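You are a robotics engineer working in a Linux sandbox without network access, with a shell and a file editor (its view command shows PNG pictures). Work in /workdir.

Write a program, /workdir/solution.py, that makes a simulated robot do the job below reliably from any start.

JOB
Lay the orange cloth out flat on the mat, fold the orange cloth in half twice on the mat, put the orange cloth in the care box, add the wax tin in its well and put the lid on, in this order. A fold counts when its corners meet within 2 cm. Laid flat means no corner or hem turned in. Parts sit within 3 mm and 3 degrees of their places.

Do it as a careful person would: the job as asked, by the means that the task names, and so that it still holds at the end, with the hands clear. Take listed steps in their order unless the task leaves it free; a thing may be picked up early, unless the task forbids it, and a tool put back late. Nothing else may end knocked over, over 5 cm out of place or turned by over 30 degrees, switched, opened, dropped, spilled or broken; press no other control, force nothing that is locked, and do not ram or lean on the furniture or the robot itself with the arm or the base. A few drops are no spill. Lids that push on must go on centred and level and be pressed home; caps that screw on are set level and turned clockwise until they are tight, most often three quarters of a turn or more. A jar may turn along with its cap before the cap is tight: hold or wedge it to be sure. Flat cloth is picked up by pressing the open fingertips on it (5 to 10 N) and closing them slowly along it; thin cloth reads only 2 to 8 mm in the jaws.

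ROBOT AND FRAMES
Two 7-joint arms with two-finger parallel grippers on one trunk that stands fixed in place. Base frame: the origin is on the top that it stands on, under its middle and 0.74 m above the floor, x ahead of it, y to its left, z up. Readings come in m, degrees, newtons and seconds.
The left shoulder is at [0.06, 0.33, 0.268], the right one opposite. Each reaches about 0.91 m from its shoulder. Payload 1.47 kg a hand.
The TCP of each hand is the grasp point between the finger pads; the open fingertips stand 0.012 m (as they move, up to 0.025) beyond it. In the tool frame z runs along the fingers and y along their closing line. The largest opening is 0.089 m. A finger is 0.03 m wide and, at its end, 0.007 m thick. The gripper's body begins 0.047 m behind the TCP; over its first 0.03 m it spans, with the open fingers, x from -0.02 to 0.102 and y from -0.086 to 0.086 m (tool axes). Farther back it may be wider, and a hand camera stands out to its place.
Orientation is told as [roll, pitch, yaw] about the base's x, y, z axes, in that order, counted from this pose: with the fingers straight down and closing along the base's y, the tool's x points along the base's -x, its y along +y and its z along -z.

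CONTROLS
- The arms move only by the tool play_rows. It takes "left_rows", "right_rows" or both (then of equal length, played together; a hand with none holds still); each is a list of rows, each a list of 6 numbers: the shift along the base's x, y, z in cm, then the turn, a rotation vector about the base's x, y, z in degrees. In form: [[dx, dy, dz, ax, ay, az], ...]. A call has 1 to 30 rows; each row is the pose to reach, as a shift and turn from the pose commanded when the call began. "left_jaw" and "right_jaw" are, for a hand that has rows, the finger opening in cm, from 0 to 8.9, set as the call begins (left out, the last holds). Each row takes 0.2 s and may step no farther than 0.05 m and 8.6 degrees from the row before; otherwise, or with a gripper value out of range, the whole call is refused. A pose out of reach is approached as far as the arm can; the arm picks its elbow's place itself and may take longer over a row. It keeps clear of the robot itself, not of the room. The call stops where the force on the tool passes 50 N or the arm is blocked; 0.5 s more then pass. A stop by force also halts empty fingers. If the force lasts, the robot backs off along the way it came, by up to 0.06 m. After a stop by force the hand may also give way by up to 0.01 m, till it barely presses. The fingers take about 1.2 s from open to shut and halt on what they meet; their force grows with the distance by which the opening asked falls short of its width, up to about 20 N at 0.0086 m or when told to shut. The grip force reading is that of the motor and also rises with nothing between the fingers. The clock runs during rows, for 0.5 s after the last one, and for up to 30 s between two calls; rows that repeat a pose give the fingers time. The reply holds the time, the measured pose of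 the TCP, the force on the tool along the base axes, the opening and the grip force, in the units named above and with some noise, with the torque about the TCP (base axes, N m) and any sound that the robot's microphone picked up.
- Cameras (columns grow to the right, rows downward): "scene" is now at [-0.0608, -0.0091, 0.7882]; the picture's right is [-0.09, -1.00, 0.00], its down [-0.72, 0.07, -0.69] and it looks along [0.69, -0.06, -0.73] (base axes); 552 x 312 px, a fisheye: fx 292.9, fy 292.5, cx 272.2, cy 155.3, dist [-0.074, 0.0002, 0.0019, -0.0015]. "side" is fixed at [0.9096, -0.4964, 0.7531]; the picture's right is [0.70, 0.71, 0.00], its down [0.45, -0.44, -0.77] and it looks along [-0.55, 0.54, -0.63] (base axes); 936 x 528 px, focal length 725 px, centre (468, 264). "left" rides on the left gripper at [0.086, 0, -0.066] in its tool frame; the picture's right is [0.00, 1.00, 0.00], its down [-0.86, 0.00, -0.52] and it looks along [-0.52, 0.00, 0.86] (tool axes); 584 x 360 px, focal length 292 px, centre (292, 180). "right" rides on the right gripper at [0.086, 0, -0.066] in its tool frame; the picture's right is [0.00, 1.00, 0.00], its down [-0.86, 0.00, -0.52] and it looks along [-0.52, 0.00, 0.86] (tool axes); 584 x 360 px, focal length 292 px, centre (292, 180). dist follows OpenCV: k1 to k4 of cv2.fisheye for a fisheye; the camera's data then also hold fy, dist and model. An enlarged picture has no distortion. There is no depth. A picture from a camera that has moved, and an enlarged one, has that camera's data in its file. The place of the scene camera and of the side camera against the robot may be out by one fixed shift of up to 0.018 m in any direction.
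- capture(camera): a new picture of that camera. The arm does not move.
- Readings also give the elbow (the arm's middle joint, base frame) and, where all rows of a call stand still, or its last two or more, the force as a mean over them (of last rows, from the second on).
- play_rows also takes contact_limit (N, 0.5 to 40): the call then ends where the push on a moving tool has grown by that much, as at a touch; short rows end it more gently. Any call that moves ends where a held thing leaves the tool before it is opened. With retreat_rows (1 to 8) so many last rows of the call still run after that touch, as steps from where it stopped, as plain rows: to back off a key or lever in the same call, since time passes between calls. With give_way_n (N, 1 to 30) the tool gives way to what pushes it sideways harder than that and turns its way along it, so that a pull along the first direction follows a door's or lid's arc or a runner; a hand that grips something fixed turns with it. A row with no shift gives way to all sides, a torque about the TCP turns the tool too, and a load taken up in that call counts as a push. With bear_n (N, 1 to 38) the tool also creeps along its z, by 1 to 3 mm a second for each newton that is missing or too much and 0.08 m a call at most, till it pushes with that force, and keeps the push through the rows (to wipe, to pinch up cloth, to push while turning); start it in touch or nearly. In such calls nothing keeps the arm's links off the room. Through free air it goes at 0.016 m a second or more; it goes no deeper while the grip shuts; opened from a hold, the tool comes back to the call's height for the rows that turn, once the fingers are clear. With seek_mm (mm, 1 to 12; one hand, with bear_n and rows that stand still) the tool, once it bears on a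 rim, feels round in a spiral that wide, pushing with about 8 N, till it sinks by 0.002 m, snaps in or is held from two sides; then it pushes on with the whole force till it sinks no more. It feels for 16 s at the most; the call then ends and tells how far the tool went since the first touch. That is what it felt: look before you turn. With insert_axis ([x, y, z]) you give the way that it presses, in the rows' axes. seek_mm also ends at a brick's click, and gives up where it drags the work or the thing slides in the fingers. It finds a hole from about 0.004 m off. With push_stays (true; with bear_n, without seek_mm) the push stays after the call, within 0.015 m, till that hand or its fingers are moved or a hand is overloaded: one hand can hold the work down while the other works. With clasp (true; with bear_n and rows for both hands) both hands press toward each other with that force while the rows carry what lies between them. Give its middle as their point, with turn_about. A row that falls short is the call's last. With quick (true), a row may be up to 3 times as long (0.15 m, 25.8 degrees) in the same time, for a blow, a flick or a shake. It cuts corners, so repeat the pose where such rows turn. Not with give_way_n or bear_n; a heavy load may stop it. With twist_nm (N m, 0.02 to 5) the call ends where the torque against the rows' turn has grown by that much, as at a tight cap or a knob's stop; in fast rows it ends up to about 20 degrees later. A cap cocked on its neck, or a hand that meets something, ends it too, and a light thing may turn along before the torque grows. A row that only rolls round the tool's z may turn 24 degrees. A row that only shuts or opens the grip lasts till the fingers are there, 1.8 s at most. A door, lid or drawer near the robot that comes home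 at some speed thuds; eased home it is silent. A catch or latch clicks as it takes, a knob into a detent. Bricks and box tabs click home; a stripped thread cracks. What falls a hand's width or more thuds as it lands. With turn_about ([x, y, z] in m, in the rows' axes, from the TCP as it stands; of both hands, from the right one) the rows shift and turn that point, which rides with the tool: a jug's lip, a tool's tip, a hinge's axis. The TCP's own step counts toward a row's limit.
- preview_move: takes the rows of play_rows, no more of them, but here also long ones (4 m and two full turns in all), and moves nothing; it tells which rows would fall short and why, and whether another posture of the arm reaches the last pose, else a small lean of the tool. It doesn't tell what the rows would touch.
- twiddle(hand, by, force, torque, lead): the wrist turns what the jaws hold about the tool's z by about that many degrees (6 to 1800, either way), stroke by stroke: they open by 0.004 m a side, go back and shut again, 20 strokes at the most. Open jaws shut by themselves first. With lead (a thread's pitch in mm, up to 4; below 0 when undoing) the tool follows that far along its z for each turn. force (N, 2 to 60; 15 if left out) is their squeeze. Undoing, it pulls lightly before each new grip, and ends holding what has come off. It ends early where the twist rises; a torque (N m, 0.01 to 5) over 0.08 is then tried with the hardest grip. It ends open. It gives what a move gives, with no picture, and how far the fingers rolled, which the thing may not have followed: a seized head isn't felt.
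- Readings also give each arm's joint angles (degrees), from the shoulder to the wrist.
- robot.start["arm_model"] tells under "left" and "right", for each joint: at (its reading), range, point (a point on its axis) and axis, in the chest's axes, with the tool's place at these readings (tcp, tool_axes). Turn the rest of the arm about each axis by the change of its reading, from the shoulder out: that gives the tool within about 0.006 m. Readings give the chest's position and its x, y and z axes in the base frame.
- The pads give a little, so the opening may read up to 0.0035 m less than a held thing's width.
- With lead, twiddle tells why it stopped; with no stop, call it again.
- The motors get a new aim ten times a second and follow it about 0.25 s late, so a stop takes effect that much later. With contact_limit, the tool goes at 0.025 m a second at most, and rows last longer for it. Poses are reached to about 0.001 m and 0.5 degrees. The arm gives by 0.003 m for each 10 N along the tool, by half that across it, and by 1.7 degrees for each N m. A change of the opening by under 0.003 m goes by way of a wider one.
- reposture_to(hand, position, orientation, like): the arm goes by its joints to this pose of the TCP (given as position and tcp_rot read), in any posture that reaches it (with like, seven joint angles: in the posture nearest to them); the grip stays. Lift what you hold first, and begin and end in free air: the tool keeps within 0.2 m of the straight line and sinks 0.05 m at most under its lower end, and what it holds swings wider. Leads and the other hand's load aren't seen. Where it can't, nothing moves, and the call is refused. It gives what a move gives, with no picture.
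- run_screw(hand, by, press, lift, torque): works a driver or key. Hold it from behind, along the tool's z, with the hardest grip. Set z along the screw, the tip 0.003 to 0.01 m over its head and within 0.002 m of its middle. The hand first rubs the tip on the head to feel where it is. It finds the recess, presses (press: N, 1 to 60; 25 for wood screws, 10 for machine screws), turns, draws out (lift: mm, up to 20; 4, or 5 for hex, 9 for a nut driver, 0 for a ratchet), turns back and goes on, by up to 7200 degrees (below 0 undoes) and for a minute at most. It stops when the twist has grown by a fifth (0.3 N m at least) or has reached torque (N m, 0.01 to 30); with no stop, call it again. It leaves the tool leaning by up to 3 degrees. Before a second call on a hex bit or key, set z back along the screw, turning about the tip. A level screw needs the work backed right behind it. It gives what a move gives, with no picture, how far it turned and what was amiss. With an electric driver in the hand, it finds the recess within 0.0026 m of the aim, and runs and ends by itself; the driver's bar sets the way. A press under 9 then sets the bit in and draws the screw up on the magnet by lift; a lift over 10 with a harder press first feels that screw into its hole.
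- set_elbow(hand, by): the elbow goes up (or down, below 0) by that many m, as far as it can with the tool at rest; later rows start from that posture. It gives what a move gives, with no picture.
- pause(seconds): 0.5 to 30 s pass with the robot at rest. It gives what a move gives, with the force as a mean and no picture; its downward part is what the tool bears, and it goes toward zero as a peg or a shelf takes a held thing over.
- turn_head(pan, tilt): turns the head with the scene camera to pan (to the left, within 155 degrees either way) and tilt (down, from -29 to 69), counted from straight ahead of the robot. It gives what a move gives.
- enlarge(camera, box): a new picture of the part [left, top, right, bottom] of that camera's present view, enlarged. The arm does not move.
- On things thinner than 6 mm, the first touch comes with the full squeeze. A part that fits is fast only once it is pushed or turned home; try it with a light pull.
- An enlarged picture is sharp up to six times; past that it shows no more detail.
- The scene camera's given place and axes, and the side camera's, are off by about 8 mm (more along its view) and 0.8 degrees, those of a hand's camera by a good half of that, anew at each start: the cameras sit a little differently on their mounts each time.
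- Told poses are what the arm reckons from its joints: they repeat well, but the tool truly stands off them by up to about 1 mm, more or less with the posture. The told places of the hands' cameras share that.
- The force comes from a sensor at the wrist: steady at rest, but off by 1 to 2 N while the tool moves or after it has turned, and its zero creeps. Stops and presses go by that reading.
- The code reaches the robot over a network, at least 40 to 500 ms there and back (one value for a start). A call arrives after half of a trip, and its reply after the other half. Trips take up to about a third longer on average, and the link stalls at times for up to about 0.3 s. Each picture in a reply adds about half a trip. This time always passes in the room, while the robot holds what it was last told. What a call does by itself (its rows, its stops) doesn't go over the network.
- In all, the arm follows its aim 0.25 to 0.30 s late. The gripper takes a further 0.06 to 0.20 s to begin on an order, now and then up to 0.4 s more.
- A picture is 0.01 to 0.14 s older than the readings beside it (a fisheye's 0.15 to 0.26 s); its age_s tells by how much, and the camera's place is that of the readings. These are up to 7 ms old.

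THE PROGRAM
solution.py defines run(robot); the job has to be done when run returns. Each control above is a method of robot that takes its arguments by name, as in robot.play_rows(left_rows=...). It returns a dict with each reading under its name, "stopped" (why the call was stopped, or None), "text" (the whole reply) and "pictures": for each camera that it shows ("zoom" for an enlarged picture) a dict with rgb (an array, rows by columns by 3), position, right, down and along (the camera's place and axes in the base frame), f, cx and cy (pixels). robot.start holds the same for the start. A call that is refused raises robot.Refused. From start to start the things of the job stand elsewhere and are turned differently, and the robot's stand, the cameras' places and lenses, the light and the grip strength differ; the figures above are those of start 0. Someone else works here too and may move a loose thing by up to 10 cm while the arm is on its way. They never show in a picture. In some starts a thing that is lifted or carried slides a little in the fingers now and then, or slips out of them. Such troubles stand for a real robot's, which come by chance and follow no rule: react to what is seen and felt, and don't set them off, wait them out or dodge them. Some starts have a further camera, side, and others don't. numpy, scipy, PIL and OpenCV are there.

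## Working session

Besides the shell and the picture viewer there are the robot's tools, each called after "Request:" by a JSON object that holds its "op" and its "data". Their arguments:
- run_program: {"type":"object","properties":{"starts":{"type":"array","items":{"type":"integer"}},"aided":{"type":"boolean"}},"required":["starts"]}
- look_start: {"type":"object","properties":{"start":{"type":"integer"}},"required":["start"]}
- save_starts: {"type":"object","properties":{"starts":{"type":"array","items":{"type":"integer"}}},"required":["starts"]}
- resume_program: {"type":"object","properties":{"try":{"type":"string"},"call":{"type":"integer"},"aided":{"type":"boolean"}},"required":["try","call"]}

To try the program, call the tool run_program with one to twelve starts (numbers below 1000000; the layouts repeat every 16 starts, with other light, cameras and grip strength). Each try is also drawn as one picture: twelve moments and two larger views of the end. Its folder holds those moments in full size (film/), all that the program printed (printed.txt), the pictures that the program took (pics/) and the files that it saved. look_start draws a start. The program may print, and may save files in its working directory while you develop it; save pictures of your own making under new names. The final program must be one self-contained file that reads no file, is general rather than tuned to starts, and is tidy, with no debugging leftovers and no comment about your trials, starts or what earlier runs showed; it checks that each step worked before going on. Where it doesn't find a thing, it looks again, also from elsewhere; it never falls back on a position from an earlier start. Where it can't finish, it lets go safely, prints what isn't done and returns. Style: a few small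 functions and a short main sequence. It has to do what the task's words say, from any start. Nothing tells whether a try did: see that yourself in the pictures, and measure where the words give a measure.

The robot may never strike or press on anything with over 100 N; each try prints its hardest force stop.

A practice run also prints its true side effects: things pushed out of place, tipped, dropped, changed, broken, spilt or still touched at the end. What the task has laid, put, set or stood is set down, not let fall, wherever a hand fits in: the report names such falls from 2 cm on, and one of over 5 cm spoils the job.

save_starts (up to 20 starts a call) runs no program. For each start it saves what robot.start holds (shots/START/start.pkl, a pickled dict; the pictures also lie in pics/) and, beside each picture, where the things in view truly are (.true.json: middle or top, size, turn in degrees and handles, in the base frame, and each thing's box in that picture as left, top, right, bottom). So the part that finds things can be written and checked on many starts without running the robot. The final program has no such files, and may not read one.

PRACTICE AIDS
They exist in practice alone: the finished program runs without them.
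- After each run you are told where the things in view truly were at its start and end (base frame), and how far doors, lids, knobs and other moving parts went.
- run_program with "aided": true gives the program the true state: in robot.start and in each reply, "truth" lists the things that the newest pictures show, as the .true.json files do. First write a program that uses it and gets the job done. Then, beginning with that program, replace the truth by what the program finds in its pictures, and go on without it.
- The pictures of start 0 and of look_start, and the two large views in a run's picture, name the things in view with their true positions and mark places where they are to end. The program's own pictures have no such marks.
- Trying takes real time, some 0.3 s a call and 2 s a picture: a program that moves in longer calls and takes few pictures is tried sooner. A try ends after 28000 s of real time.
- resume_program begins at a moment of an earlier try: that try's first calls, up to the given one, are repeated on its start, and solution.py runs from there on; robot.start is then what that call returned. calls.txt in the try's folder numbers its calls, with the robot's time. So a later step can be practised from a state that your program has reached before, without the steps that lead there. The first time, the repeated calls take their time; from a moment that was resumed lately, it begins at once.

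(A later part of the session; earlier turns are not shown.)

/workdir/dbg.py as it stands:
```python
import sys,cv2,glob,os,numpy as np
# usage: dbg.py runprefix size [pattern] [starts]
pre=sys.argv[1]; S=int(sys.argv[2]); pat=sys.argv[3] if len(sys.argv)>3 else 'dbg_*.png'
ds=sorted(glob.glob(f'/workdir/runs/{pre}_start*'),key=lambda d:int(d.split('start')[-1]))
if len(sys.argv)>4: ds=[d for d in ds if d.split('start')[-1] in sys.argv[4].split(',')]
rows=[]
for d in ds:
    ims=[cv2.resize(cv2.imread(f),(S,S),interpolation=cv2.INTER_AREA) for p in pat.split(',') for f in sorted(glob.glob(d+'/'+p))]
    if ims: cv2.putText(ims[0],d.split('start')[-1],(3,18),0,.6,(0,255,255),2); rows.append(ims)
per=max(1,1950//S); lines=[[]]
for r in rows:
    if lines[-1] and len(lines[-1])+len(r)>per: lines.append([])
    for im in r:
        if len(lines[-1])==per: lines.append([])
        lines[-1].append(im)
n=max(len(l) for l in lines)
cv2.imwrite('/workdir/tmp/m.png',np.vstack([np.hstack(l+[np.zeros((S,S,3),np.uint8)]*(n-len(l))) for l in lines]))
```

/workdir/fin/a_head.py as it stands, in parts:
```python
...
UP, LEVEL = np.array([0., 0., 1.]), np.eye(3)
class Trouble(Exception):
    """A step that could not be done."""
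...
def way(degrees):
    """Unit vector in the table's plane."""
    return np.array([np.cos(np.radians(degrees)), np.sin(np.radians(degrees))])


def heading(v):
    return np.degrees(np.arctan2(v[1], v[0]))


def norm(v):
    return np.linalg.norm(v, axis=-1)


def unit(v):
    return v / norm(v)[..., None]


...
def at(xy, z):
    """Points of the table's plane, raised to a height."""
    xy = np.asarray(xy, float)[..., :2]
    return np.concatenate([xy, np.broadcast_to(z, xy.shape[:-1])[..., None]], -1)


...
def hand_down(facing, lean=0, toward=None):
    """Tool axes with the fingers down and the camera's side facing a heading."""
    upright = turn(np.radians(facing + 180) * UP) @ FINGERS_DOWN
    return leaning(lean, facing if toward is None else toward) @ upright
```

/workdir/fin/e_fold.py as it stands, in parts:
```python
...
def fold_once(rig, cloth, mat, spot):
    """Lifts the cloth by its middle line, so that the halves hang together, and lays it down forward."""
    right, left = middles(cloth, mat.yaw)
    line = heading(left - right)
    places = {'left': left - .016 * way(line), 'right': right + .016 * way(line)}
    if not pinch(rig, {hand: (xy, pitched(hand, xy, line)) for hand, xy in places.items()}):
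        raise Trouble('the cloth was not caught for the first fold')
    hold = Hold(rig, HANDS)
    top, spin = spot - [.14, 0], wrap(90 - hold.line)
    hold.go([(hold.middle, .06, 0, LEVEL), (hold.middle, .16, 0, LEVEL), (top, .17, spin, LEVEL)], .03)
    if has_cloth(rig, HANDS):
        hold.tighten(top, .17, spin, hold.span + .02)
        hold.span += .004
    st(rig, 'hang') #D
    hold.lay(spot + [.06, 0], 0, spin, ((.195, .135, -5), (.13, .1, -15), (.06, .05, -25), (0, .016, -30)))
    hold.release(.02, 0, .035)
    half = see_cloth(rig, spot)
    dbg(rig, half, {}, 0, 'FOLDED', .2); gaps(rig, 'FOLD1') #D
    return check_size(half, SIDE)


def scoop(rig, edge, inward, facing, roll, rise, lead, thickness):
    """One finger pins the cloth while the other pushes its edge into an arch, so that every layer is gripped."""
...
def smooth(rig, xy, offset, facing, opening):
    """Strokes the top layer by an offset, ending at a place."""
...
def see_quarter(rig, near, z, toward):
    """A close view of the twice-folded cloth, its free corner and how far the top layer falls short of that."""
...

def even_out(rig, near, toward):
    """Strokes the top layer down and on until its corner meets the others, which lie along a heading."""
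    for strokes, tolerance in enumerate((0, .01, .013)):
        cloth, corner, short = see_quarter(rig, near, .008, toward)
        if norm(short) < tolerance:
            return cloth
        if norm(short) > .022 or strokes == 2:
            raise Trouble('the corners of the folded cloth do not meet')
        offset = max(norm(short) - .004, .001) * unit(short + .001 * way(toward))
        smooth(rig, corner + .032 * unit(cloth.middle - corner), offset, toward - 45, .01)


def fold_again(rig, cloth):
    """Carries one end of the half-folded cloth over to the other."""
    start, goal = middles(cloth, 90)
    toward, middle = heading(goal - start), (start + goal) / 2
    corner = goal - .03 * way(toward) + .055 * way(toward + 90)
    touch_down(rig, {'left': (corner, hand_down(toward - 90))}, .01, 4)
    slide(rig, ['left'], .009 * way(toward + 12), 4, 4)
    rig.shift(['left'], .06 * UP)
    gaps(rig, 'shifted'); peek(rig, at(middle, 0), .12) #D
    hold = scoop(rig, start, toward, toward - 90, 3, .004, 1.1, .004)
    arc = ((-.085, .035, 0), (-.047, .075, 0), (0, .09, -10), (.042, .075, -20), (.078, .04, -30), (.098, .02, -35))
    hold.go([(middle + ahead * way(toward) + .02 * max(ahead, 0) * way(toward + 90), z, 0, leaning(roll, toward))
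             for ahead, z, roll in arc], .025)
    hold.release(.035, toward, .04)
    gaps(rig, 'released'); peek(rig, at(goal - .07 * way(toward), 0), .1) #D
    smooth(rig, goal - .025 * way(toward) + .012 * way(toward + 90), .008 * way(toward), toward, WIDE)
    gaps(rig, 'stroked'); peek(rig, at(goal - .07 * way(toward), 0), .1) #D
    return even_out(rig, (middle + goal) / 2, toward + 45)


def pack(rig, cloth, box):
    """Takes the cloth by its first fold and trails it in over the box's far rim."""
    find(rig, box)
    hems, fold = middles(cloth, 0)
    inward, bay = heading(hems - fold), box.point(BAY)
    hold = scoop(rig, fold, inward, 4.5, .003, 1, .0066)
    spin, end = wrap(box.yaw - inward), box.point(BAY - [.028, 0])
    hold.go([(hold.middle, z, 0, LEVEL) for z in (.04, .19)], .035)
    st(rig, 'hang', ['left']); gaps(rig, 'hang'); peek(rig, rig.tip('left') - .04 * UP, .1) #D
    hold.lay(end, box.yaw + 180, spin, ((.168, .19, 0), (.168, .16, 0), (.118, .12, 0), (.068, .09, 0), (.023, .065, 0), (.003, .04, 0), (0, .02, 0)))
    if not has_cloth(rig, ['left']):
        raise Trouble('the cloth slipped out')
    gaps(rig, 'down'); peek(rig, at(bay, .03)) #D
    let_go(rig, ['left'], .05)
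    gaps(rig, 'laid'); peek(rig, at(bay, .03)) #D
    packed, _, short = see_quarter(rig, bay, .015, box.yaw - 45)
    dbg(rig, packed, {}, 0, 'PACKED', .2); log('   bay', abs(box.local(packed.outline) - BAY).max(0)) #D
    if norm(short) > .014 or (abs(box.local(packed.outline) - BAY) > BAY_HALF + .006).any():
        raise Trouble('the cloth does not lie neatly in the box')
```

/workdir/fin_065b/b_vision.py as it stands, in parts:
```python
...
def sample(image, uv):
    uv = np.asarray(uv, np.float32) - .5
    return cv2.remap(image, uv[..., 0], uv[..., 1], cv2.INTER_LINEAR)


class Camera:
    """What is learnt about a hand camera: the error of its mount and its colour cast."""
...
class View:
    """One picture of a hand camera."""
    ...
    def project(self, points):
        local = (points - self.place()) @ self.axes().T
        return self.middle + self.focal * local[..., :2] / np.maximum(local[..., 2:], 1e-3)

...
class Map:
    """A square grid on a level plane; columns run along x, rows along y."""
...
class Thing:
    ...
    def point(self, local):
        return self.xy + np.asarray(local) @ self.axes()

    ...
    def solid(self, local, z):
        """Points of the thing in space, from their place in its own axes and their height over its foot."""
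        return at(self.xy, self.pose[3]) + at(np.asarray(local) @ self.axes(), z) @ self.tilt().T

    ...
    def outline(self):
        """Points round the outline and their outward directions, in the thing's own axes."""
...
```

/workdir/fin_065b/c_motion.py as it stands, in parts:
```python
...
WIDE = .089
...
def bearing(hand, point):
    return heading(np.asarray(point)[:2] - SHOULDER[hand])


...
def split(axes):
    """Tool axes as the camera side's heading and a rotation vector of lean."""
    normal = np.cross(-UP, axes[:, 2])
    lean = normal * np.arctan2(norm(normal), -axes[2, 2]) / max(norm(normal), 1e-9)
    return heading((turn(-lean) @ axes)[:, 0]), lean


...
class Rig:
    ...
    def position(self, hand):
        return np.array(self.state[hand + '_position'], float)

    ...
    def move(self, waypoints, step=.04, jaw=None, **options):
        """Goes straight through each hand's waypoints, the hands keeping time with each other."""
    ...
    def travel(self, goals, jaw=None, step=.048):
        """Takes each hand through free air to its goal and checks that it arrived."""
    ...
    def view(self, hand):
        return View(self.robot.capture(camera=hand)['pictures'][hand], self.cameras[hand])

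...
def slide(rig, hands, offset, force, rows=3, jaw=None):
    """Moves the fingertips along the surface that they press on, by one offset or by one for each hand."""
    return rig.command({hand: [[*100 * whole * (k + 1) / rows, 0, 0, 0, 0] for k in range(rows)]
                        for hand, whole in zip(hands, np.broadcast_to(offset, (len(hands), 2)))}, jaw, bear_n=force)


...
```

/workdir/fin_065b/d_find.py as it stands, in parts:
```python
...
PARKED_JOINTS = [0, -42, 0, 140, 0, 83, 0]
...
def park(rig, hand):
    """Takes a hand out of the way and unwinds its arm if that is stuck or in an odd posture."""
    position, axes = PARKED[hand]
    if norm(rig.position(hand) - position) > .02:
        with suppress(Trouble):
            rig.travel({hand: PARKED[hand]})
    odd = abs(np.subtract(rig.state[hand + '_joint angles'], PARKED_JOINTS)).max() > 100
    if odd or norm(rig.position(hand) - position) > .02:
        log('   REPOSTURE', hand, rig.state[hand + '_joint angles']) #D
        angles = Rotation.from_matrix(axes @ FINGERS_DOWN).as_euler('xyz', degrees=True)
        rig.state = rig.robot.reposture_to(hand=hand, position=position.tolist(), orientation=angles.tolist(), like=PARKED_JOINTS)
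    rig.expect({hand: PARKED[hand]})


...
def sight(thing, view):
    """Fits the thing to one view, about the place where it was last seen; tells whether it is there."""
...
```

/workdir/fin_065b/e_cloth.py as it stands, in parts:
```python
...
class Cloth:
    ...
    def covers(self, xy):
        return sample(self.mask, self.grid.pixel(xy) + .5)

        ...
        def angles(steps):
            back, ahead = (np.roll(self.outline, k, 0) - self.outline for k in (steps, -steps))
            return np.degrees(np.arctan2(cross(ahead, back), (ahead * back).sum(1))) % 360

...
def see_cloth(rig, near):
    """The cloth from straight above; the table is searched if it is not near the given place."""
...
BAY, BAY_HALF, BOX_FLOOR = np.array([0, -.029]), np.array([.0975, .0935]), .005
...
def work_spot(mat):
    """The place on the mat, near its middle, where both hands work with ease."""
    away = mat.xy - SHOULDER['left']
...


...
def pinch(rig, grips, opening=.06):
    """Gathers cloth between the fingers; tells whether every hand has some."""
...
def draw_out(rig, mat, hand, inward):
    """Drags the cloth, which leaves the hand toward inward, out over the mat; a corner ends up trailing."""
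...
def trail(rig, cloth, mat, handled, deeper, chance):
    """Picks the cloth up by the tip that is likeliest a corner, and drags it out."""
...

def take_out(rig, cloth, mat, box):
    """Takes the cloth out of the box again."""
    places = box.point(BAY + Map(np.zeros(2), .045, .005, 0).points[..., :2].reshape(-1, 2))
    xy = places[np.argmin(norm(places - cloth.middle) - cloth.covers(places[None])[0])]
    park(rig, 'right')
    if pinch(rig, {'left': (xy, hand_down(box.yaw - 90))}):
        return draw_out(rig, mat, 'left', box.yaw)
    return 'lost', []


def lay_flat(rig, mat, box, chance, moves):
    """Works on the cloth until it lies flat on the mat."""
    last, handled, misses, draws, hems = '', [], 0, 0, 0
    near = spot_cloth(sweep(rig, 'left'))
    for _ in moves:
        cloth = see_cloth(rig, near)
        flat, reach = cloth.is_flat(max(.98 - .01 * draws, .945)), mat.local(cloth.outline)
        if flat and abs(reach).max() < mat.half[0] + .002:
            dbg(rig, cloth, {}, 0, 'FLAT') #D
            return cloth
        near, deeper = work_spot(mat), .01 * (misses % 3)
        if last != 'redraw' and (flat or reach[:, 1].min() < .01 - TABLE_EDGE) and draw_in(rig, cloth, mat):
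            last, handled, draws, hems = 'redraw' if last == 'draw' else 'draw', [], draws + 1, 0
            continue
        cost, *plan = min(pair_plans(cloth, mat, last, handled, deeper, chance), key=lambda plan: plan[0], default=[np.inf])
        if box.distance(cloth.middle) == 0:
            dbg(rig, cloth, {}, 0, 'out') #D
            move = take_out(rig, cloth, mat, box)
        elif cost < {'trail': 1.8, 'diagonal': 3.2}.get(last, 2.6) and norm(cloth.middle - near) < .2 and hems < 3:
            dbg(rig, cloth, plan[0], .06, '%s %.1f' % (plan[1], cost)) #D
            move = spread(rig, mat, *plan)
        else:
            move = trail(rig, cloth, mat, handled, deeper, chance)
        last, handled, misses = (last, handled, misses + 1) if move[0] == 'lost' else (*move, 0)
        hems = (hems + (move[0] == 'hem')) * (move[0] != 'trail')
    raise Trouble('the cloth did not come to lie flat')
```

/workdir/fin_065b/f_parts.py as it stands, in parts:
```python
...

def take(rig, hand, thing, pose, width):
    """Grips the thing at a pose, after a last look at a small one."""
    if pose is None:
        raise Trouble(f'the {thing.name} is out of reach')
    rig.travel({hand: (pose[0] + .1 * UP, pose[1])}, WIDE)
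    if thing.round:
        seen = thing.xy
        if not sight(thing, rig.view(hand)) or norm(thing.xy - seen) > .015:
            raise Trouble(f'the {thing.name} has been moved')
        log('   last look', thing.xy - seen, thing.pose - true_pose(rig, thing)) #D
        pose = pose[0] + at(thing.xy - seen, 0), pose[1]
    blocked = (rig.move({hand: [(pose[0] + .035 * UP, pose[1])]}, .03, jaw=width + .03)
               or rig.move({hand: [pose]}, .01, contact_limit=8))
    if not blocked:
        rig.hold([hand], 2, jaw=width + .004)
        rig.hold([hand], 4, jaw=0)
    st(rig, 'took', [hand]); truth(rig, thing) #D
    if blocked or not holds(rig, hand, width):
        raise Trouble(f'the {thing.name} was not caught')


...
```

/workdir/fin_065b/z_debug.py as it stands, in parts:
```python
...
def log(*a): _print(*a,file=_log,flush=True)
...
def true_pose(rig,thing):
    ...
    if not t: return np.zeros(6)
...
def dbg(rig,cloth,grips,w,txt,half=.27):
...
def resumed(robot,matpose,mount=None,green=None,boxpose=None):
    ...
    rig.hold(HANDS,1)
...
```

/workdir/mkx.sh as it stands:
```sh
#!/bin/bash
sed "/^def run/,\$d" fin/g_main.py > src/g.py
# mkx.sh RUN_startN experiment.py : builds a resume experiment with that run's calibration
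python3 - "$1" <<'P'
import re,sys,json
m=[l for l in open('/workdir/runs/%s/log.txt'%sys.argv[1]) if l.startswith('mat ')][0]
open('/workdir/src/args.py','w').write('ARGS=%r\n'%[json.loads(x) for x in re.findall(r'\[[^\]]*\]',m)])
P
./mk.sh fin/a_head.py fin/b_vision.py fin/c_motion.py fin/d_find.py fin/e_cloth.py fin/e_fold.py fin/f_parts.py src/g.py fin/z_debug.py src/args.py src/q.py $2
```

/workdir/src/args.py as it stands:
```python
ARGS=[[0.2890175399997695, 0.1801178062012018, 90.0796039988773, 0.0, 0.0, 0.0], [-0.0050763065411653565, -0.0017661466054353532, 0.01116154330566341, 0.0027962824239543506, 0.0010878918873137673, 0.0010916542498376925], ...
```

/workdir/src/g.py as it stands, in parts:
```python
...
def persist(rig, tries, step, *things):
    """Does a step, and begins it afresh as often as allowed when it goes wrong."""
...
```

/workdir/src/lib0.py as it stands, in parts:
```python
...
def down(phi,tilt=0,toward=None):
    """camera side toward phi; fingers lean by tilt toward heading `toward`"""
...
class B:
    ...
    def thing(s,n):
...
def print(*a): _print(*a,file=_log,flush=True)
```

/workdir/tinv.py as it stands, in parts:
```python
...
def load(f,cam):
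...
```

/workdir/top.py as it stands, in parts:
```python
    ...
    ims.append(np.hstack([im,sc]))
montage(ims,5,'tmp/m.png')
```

```bash
cd /workdir; python3 - <<'E'
p='fin/f_parts.py'; s=open(p).read()
a=s.index("    rig.travel({hand: (pose[0] + .1 * UP, pose[1])}, WIDE)"); b=s.index("    if not blocked:")
s=s[:a]+'''    rig.travel({hand: (pose[0] + .1 * UP, pose[1])}, WIDE)
    blocked = rig.move({hand: [(pose[0] + .035 * UP, pose[1])]}, .03, jaw=width + .03)
    if thing.round:
        seen = thing.xy
        if not sight(thing, rig.view(hand)) or norm(thing.xy - seen) > .01:
            raise Trouble(f'the {thing.name} has been moved')
        log('   last look', thing.xy - seen, thing.pose - true_pose(rig, thing)) #D
        pose = pose[0] + at(thing.xy - seen, 0), pose[1]
    blocked = blocked or rig.move({hand: [pose]}, .01, contact_limit=4 if thing.round else 8)
'''+s[b:]
open(p,'w').write(s)

p='fin/e_fold.py'; s=open(p).read()
a=s.index("def even_out"); b=s.index("def fold_again")
s=s[:a]+'''def even_out(rig, near, toward):
    """Strokes the top layer until its corner meets the others, which lie along a heading."""
    for strokes_left in (2, 1, 0):
        cloth, corner, short = see_quarter(rig, near, .008, toward)
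        if norm(short) < (.011 if strokes_left else .013):
            return cloth
        if norm(short) > .026 or not strokes_left:
            raise Trouble('the corners of the folded cloth do not meet')
        smooth(rig, corner + .04 * unit(cloth.middle - corner), short - .005 * unit(short), toward - 45, .01)


'''+s[b:]
s=s.replace("slide(rig, ['left'], .009 * way(toward + 12), 4, 4)","slide(rig, ['left'], .0075 * way(toward + 12), 4, 4)")
s=s.replace(".02 * max(ahead, 0)",".04 * max(ahead, 0)")
s=s.replace("places = {'left': left - .016 * way(line), 'right': right + .016 * way(line)}","""ahead = .0015 * way(line - 90)
    places = {'left': left - .016 * way(line) + ahead, 'right': right + .016 * way(line) + ahead}""")
s=s.replace("scoop(rig, fold, inward, 4.5,","scoop(rig, fold, inward, inward - 90, 4.5,")
open(p,'w').write(s)

p='fin/d_find.py'; s=open(p).read()
s=s.replace("""        rig.state = rig.robot.reposture_to(hand=hand, position=position.tolist(), orientation=angles.tolist(), like=PARKED_JOINTS)
""","""        with suppress(rig.robot.Refused):
            rig.state = rig.robot.reposture_to(hand=hand, position=position.tolist(), orientation=angles.tolist(),
                                               like=PARKED_JOINTS)
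""")
open(p,'w').write(s)
E
cat > src/x7.py <<'E'
def run(robot):
    rig,mat,box,lid,tin=resumed(robot,*ARGS[:4]); lid.pose[:3]=ARGS[4][:3]; tin.pose[:2]=ARGS[5][:2]
    persist(rig,8,put_tin,tin,box,lid,mat); log('DONE tin')
E
./mkx.sh 067_start42 src/x7.py; python3 tr.py 067_start59 372 445 r | cut -c1-160
```

```text
00:40:52
373.1 [0.3006,-0.4489,0.2998] [0.2,-0.2,159.9] F[0.2,0.0,0.2] o0.0301 q[-20.7,-42.2,-3.8,140.6,-2.9,81.7,-3.0] #139
376.7 [0.3005,-0.4489,0.2998] [0.2,-0.1,159.9] F[0.1,0.0,-0.4] o0.0301 q[-20.7,-42.2,-3.8,140.6,-2.9,81.7,-3.0] #141
378.1 [0.3005,-0.4489,0.2998] [0.2,-0.2,159.9] F[0.2,0.0,-0.2] o0.0301 q[-20.7,-42.2,-3.8,140.6,-2.9,81.7,-3.0] #142
382.3 [0.325,0.0349,0.116] [-0.3,0.1,-138.6] F[-0.1,0.0,-0.2] o0.0599 q[12.6,7.3,41.7,130.4,-6.7,44.2,17.5] #143
383.7 [0.325,0.0357,0.0646] [0.3,0.0,-138.6] F[-0.2,-0.1,-0.3] o0.0599 q[15.8,15.4,38.2,131.7,-16.2,37.2,24.5] #144
387.0 [0.3249,0.037,0.0286] [-0.2,0.1,-138.6] F[-0.3,0.3,-0.4] o0.0599 q[18.7,21.1,34.3,131.8,-22.0,32.3,28.6] #145
388.3 [0.325,0.0371,0.0253] [-0.2,0.1,-138.6] F[-3.7,-2.9,11.1] o0.0616 q[19.1,21.7,33.8,131.8,-22.6,31.8,29.1] #146
394.9 [0.3273,0.0382,0.0293] [-0.2,0.2,-138.5] F[0.4,-2.0,8.8] o0.0032 q[18.8,21.3,34.1,131.4,-22.0,32.4,28.4] #147
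397.1 [0.3252,0.0368,0.2402] [-0.3,0.0,-138.5] F[0.1,0.0,-0.3] o0.0032 q[11.4,-4.9,41.4,119.0,3.9,64.6,9.6] #148
401.5 [0.3268,-0.2055,0.4254] [0.3,-0.1,104.9] F[-0.1,0.6,-0.4] o0.0032 q[-16.0,-36.3,24.3,112.2,14.5,101.6,81.9] #149
402.9 [0.3268,-0.205,0.4252] [0.3,-0.1,105.1] F[0.0,0.5,-0.5] o0.0032 q[-8.8,-34.6,20.5,112.5,11.7,100.6,85.3] #150
407.8 [0.3265,0.2942,0.0377] [0.0,0.4,105.0] F[0.1,-0.7,0.8] o0.0032 q[44.4,62.5,40.6,64.0,-39.3,66.6,159.2] #151
410.0 [0.3262,0.2942,0.0374] [-0.2,0.3,105.0] F[-0.1,0.3,-0.2] o0.04 q[44.4,62.4,40.5,64.2,-39.4,66.3,159.3] #152
411.7 [0.326,0.2946,0.1368] [-0.1,0.3,105.0] F[-0.2,0.4,-0.2] o0.04 q[44.7,56.3,44.0,58.6,-36.6,77.4,157.2] #153
416.3 [0.3003,-0.4502,0.2998] [-0.2,-0.2,160.0] F[-0.1,0.0,-0.5] o0.04 q[-112.2,84.6,139.7,133.9,-47.0,118.7,55.8] #154
418.2 [0.3003,-0.4497,0.3] [0.0,-0.3,160.0] F[0.3,0.3,0.0] o0.04 q[-158.0,52.2,148.5,138.9,-24.3,89.3,21.9] #155
419.8 [0.3003,-0.4499,0.3002] [0.0,-0.2,160.0] F[-0.1,0.5,0.0] o0.04 q[-158.0,52.3,148.5,138.9,-24.4,89.2,21.9] #156
421.8 [0.3003,-0.4499,0.3001] [0.0,-0.2,160.0] F[0.0,0.2,-0.2] o0.0887 q[-158.0,52.3,148.5,138.9,-24.4,89.2,21.9] #157
426.2 [0.3002,-0.4501,0.3003] [-0.1,0.0,160.2] F[-0.3,0.2,-0.2] o0.0887 q[-11.4,-43.1,-10.7,140.4,-7.2,82.2,1.5] #158
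429.8 [0.3002,-0.45,0.3003] [-0.1,0.0,160.2] F[0.1,0.0,-0.3] o0.0887 q[-11.5,-43.1,-10.6,140.4,-7.2,82.2,1.5] #159
431.6 [0.3002,-0.45,0.3003] [-0.1,0.0,160.2] F[0.2,0.3,-0.2] o0.0887 q[-11.5,-43.1,-10.6,140.4,-7.2,82.2,1.5] #160
436.0 [0.3002,-0.45,0.3003] [-0.1,0.0,160.2] F[-0.1,0.1,-0.4] o0.0887 q[-11.5,-43.1,-10.6,140.4,-7.2,82.2,1.5] #162
440.2 [0.3002,-0.45,0.3003] [-0.1,0.0,160.2] F[-0.2,0.3,-0.2] o0.0887 q[-11.5,-43.1,-10.6,140.4,-7.2,82.2,1.5] #164
442.1 [0.3002,-0.45,0.3003] [-0.1,0.0,160.2] F[0.2,0.6,-0.4] o0.0887 q[-11.5,-43.1,-10.6,140.4,-7.2,82.2,1.5] #165
444.0 [0.3002,-0.4499,0.3003] [-0.1,0.0,160.2] F[0.4,0.1,-0.2] o0.0887 q[-11.5,-43.1,-10.6,140.4,-7.2,82.2,1.5] #167
```

Request:
{"op": "resume_program", "data": {"try": "067_start42", "call": 153, "aided": true}}

```text
start 42: the program ran to its end; ended at 392 s after 70 calls; force stops 0; side effects: none; picture: runs/079_start42/film.png
truly, at the start (base frame, m): orange cloth middle [0.314, -0.096, 0.02], its own corners [[0.33, -0.219, 0.001], [0.349, -0.124, 0.001], [0.231, -0.045, 0.001], [0.348, -0.014, 0.004]], 23% lying open; mat top [0.29, 0.18, 0.003], turned 90.0 degrees; care box top [0.359, 0.505, 0.005], turned 90.0 degrees; wax tin middle [0.139, -0.157, 0.016], turned -67.0 degrees; box lid middle [0.009, 0.579, 0.02], turned -139.0 degrees; care box middle [0.329, 0.505, 0.028], turned 90.0 degrees; oil flask middle [0.233, 0.474, 0.018], turned 90.0 degrees
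truly, at the end (base frame, m): orange cloth middle [0.369, 0.23, 0.007], its own corners [[0.307, 0.305, 0.009], [0.302, 0.301, 0.008], [0.301, 0.291, 0.016], [0.297, 0.292, 0.015]], 28% lying open; mat top [0.29, 0.18, 0.003], turned 90.0 degrees; care box top [0.359, 0.505, 0.005], turned 90.0 degrees; wax tin middle [0.232, 0.574, 0.021], turned -13.0 degrees; box lid middle [0.009, 0.579, 0.02], turned -139.0 degrees; oil flask middle [0.233, 0.474, 0.018], turned 90.0 degrees; care box middle [0.33, 0.505, 0.028], turned 90.0 degrees
```

```bash
cd /workdir; d=$(ls -d runs/* | tail -1); cat $d/log.txt | cut -c1-200; tail -3 $d/printed.txt; ls $d/pics | tail -30 | tr '\n' ' '
```

```text
   sight care box [('1.00', array([ 0.3288,  0.504 , 90.0772,  0.    ,  0.    ,  0.    ]))]
   found care box [-0.0002 -0.001   0.0772  0.      0.      0.    ]
   sight wax tin [('0.93', array([ 0.1392, -0.1581, -8.5805,  0.    ,  0.    ,  0.    ]))]
   found wax tin [ 0.0002 -0.0011 58.4195  0.      0.      0.    ]
   tin plan right (np.float64(65.27198394353987), array([-0.2378,  0.1095,  0.    ])) False
   sight wax tin [('0.00', array([ 0.1392, -0.1581, -8.5805,  0.    ,  0.    ,  0.    ])), ('0.05', array([  0.1895,  -0.1584, -36.9768,   0.    ,   0.    ,   0.    ]))]
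TROUBLE put_tin 318.3 the wax tin has been moved
   sight care box [('1.00', array([ 0.329 ,  0.5042, 90.0603,  0.    ,  0.    ,  0.    ]))]
   found care box [-0.     -0.0008  0.0603  0.      0.      0.    ]
   sight wax tin [('0.00', array([ 0.1392, -0.1581, -8.5805,  0.    ,  0.    ,  0.    ])), ('0.97', array([ 0.1909, -0.1919, 44.4275,  0.    ,  0.    ,  0.    ]))]
   sight wax tin [('0.92', array([ 0.1899, -0.1911, 39.3842,  0.    ,  0.    ,  0.    ]))]
   found wax tin [ -0.0001  -0.0011 110.3842   0.       0.       0.    ]
   tin plan right (np.float64(46.922996744553714), array([-0.1912,  0.1788,  0.    ])) False
   sight wax tin [('0.72', array([ 0.1868, -0.1955, 39.7248,  0.    ,  0.    ,  0.    ])), ('0.70', array([ 0.1868, -0.1955,  0.1986,  0.    ,  0.    ,  0.    ]))]
   last look [-0.0031 -0.0044] [ -0.0032  -0.0055 110.7248   0.       0.       0.    ]
   took [ 0.1873 -0.1955  0.0158] F[0.0, -0.1, 0.3] o=0.0452 t 344.5 # 31
      true {'centre': [0.191, -0.192, 0.016], 'size': [0.046, 0.046, 0.032], 'yaw': -71.0, 'tilt': 0, 'foot_top_z': [0.0, 0.032]} 
   carried [0.2653 0.126  0.0321] F[-0.2, -0.6, -0.3] o=0.0452 t 348.6 # 34
      true {'centre': [0.268, 0.131, 0.033], 'size': [0.046, 0.046, 0.032], 'yaw': -52.0, 'tilt': 0, 'foot_top_z': [0.016, 0.049]} 
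   STOP #37 350.9 stopped in row 4 (right hand): the force on the tool changed by as much as was asked; the commanded pose now lies on the row's lin
   sight wax tin [('0.88', array([ 0.2662,  0.1301, 45.8531,  0.003 ,  0.    ,  0.    ])), ('0.90', array([0.2656, 0.131 , 0.0647, 0.    , 0.    , 0.    ]))]
   found wax tin [-0.0014  0.001  51.0647  0.      0.      0.    ]
   tin plan left (np.float64(-44.070128477626575), array([ 0.1214,  0.1254, -0.    ])) True
   sight wax tin [('0.88', array([  0.265 ,   0.1309, -57.8248,   0.003 ,   0.    ,   0.    ])), ('0.90', array([  0.2628,   0.133 , -10.9222,   0.    ,   0.    ,   0.    ]))]
   last look [-0.0027  0.002 ] [-0.0042  0.003  40.0778  0.      0.      0.    ]
   took [0.263  0.1329 0.0256] F[-0.1, -0.2, 0.7] o=0.0452 t 371.8 # 51
      true {'centre': [0.267, 0.13, 0.019], 'size': [0.046, 0.046, 0.032], 'yaw': -52.0, 'tilt': 0, 'foot_top_z': [0.003, 0.035]} 
   carried [0.2326 0.5627 0.1002] F[0.0, 0.1, -0.7] o=0.0452 t 377.1 # 54
      true {'centre': [0.237, 0.565, 0.094], 'size': [0.046, 0.046, 0.032], 'yaw': -7.0, 'tilt': 20, 'foot_top_z': [0.07, 0.118]} 
   STOP #57 379.8 stopped in row 4 (left hand): the force on the tool changed by as much as was asked; the commanded pose now lies on the row's line
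   tin down 0.0098 [0.233  0.5624 0.0453] F[-0.5, -0.1, -0.6] o=0.0452 t 379.8 # 57
      true {'centre': [0.238, 0.565, 0.039], 'size': [0.046, 0.046, 0.032], 'yaw': -8.0, 'tilt': 20, 'foot_top_z': [0.016, 0.062]} in box [-0.0073 -0.0043] yaw -98.0
      true {'centre': [0.232, 0.574, 0.021], 'size': [0.046, 0.046, 0.032], 'yaw': -13.0, 'tilt': 0, 'foot_top_z': [0.005, 0.037]} in box [0.0017 0.0017] yaw -103.0
   rub 0 -0.0011 [-1.7 -2.4  8.3]
      true {'centre': [0.232, 0.574, 0.021], 'size': [0.046, 0.046, 0.032], 'yaw': -13.0, 'tilt': 0, 'foot_top_z': [0.005, 0.037]} in box [0.0017 0.0017] yaw -103.0
DONE tin
208_left.json 208_left.png 212_right.json 212_right.png 214_right.json 214_right.png 219_right.json 219_right.png 223_left.json 223_left.png 226_left.json 226_left.png 236_left.json 236_left.png 240_left.json 240_left.png 244_left.json 244_left.png 248_left.json 248_left.png 251_left.json 251_left.png 252_side.json 252_side.png 253_zoom.json 253_zoom.png 255_left.json 255_left.png 263_left.json 263_left.png 
```

```bash
cd /workdir; python3 - <<'E'
import cv2,json,numpy as np
exec(open('fin/a_head.py').read()+open('fin/b_vision.py').read())
ims=[]
for n in ('214_right','226_left','219_right','223_left','236_left','240_left','244_left'):
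    pass
import glob
fs=sorted(glob.glob('runs/079_start42/pics/*_right.png')+glob.glob('runs/079_start42/pics/*_left.png'))
print([f[-14:] for f in fs])
for f in fs:
    j=json.load(open(f[:-3]+'json'))
    if j['position'][2]<.22 and int(f.split('/')[-1][:3])>185:
        rgb=cv2.imread(f)[...,::-1].copy(); j['rgb']=rgb; v=View(j,Camera()); l=v.like('brass')
        ims.append(np.vstack([rgb[...,::-1],np.repeat((l*255).astype(np.uint8)[...,None],3,2)])); print(f,j['position'])
ims=[cv2.resize(i,None,fx=.55,fy=.55) for i in ims][:6]
cv2.imwrite('tmp/m.png',np.hstack(ims))
E
```

```text
['s/193_left.png', '/197_right.png', '/201_right.png', 's/208_left.png', '/212_right.png', '/214_right.png', '/219_right.png', 's/223_left.png', 's/226_left.png', 's/236_left.png', 's/240_left.png', 's/244_left.png', 's/248_left.png', 's/251_left.png', 's/255_left.png', 's/263_left.png']
runs/079_start42/pics/201_right.png [0.1832, -0.0616, 0.1162]
runs/079_start42/pics/219_right.png [0.2618, -0.1132, 0.1153]
runs/079_start42/pics/240_left.png [0.3372, 0.0613, 0.1326]
runs/079_start42/pics/244_left.png [0.3348, 0.0632, 0.0991]
runs/079_start42/pics/248_left.png [0.3335, 0.5383, 0.1684]
runs/079_start42/pics/251_left.png [0.3335, 0.5377, 0.114]
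runs/079_start42/pics/255_left.png [0.3335, 0.5377, 0.114]
```

View /workdir/tmp/m.png

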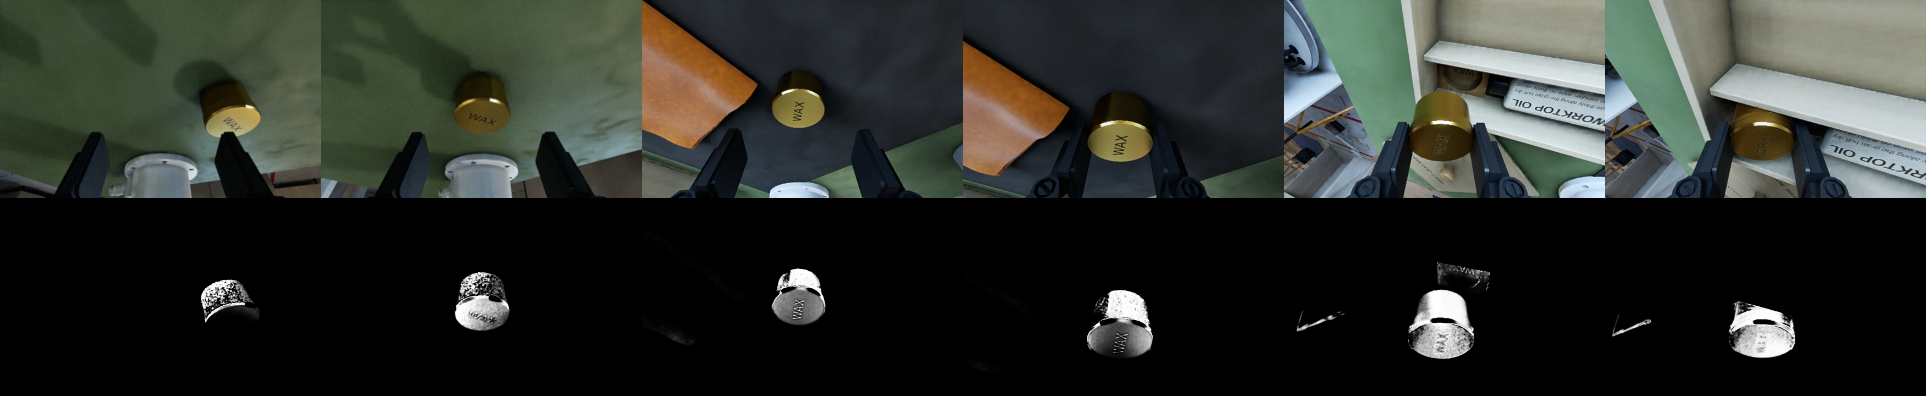

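```bash
cd /workdir; python3 - <<'E'
p='fin/f_parts.py'; s=open(p).read()
a=s.index("def take(rig"); b=s.index("    if not blocked:")
s=s[:a]+'''def shows_tin(view, tin):
    """Whether the tin's yellow fills the place where its top should be."""
    tint = sample(view.tint, view.project(tin.solid(.75 * tin.outline()[0][None], tin.top)))
    log('   shows', (tint[..., 0] - tint[..., 1] > .35).mean()) #D
    return (tint[..., 0] - tint[..., 1] > .35).mean() > .7


def take(rig, hand, thing, pose, width):
    """Grips the thing at a pose, watching a small one on the way down."""
    if pose is None:
        raise Trouble(f'the {thing.name} is out of reach')
    rig.travel({hand: (pose[0] + .1 * UP, pose[1])}, WIDE)
    if thing.round:
        seen = thing.xy
        if not sight(thing, rig.view(hand)) or norm(thing.xy - seen) > .015:
            raise Trouble(f'the {thing.name} has been moved')
        log('   last look', thing.xy - seen, thing.pose - true_pose(rig, thing)) #D
        pose = pose[0] + at(thing.xy - seen, 0), pose[1]
    blocked = (rig.move({hand: [(pose[0] + .035 * UP, pose[1])]}, .03, jaw=width + .03)
               or thing.round and not shows_tin(rig.view(hand), thing)
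               or rig.move({hand: [pose]}, .01, contact_limit=4 if thing.round else 8))
'''+s[b:]
open(p,'w').write(s)
E
grep -n "def draw_out" -A18 fin/e_cloth.py | head -5; cat runs/067_start61/calls.txt | sed -n 248,266p
```

```text
245:def draw_out(rig, mat, hand, inward):
246-    """Drags the cloth, which leaves the hand toward inward, out over the mat; a corner ends up trailing."""
247-    park(rig, other(hand))
248-    toward = (mat.yaw + 90) / 2
249-    end = work_spot(mat) + .15 * way(toward)
248 558.2 s play_rows
249 559.5 s set_elbow
250 559.8 s capture
251 562.4 s play_rows
252 563.6 s play_rows
253 566.0 s play_rows
254 567.2 s play_rows
255 570.5 s play_rows
256 572.7 s play_rows
257 579.3 s play_rows
258 584.2 s play_rows
259 588.2 s play_rows
260 589.8 s play_rows
261 593.7 s play_rows
262 595.0 s set_elbow
263 595.4 s capture
264 598.2 s play_rows
265 599.5 s play_rows
266 601.9 s play_rows
```

```bash
cd /workdir; python3 - <<'E'
p='fin/e_cloth.py'; s=open(p).read()
a=s.index("def take_out"); b=s.index("def lay_flat")
s=s[:a]+'''def pluck(rig, mat, xy, facing, opening):
    """Picks the cloth up from on top and drags it out; a narrow pinch takes only its upper layer."""
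    park(rig, 'right')
    if pinch(rig, {'left': (xy, hand_down(facing))}, opening):
        return draw_out(rig, mat, 'left', facing + 90)
    return 'lost', []


def take_out(rig, cloth, mat, box):
    """Takes the cloth out of the box again."""
    places = box.point(BAY + Map(np.zeros(2), .045, .005, 0).points[..., :2].reshape(-1, 2))
    xy = places[np.argmin(norm(places - cloth.middle) - cloth.covers(places[None])[0])]
    return pluck(rig, mat, xy, box.yaw - 90, .06)


'''+s[b:]
s=s.replace("""        else:
            move = trail(rig, cloth, mat, handled, deeper, chance)
""","""        elif last == 'trail' and cloth.share < .22 and chance.random() < .6:
            dbg(rig, cloth, {}, 0, 'pluck') #D
            move = pluck(rig, mat, cloth.middle, bearing('left', cloth.middle), .04)
        else:
            move = trail(rig, cloth, mat, handled, deeper, chance)
""")
open(p,'w').write(s)
E
cat > src/x8.py <<'E'
def run(robot):
    rig,mat,box,lid,tin=resumed(robot,*ARGS[:4])
    near=np.array([.37,.22]); chance=np.random.default_rng(0)
    for kind in (.06,.04,'trail'):
        cloth=see_cloth(rig,near); near=work_spot(mat); dbg(rig,cloth,{},0,str(kind))
        if kind=='trail': m=trail(rig,cloth,mat,m[1],0,chance)
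        else: m=pluck(rig,mat,cloth.middle,bearing('left',cloth.middle),kind)
        log(m)
    cloth=see_cloth(rig,near); dbg(rig,cloth,{},0,'end')
E
./mkx.sh 067_start42 src/x8.py
```

```text
00:43:33
```

Request:
{"op": "resume_program", "data": {"try": "067_start42", "call": 153, "aided": true}}

```text
start 42: the program ran to its end; ended at 406 s after 44 calls; force stops 0; side effects: none; picture: runs/080_start42/film.png
truly, at the start (base frame, m): orange cloth middle [0.314, -0.096, 0.02], its own corners [[0.33, -0.219, 0.001], [0.349, -0.124, 0.001], [0.231, -0.045, 0.001], [0.348, -0.014, 0.004]], 23% lying open; mat top [0.29, 0.18, 0.003], turned 90.0 degrees; care box top [0.359, 0.505, 0.005], turned 90.0 degrees; wax tin middle [0.139, -0.157, 0.016], turned -67.0 degrees; box lid middle [0.009, 0.579, 0.02], turned -139.0 degrees; care box middle [0.329, 0.505, 0.028], turned 90.0 degrees; oil flask middle [0.233, 0.474, 0.018], turned 90.0 degrees
truly, at the end (base frame, m): orange cloth middle [0.333, 0.125, 0.013], its own corners [[0.298, -0.046, 0.014], [0.326, 0.058, 0.005], [0.329, 0.343, 0.021], [0.313, 0.054, 0.004]], 39% lying open; mat top [0.29, 0.18, 0.003], turned 90.0 degrees; care box top [0.359, 0.505, 0.005], turned 90.0 degrees; wax tin middle [0.139, -0.157, 0.016], turned -67.0 degrees; box lid middle [0.009, 0.579, 0.02], turned -139.0 degrees
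```

```bash
cd /workdir; d=$(ls -d runs/* | tail -1); cat $d/log.txt | cut -c1-200; tail -3 $d/printed.txt; python3 dbg.py 080 360 "dbg_*" 42
```

```text
#0 call 3 t 307 0.06 share 0.267
   own  [[0.307, 0.305, 0.009], [0.302, 0.301, 0.008], [0.301, 0.291, 0.016], [0.297, 0.292, 0.015]] 0.28 0.019
   quad [0.1559 0.1536 0.1516 0.1499] [0.0089 0.0034 0.0024 0.0021]
   pinch [0.3748 0.2282 0.007 ] F[1.3, -0.4, 8.1] o=0.0036 t 316.5 # 8
('trail', [array([0.3239, 0.2951])])
#1 call 16 t 335 0.04 share 0.341
   own  [[0.398, 0.113, 0.012], [0.35, 0.138, 0.004], [0.405, 0.308, 0.01], [0.408, 0.316, 0.01]] 0.35 0.032
   quad [0.1821 0.1321 0.2492 0.1618] [0.0046 0.0041 0.0197 0.0054]
   pinch [0.3344 0.213  0.0057] F[0.6, 1.6, 8.8] o=0.0020 t 344.9 # 21
('trail', [array([0.3239, 0.2951])])
#2 call 29 t 364 trail share 0.441
   own  [[0.248, 0.234, 0.009], [0.252, 0.071, 0.017], [0.412, 0.022, 0.004], [0.272, 0.121, 0.005]] 0.45 0.051
   quad [0.1081 0.1525 0.2885 0.3874] [0.0062 0.0029 0.0934 0.0309]
#3 call 29 t 364 trail share 0.441
   own  [[0.248, 0.234, 0.009], [0.252, 0.071, 0.017], [0.412, 0.022, 0.004], [0.272, 0.121, 0.005]] 0.45 0.051
   quad [0.1081 0.1525 0.2885 0.3874] [0.0062 0.0029 0.0934 0.0309]
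   pinch [0.4093 0.0688 0.0047] F[1.3, -0.9, 8.9] o=0.0032 t 382.7 # 35
('trail', [array([0.3239, 0.2951])])
#4 call 44 t 406 end share 0.358
   own  [[0.298, -0.046, 0.014], [0.326, 0.058, 0.005], [0.329, 0.343, 0.021], [0.313, 0.054, 0.004]] 0.39 0.04
   quad [0.435  0.1685 0.1207 0.2357] [0.0551 0.0096 0.0068 0.0097]
```

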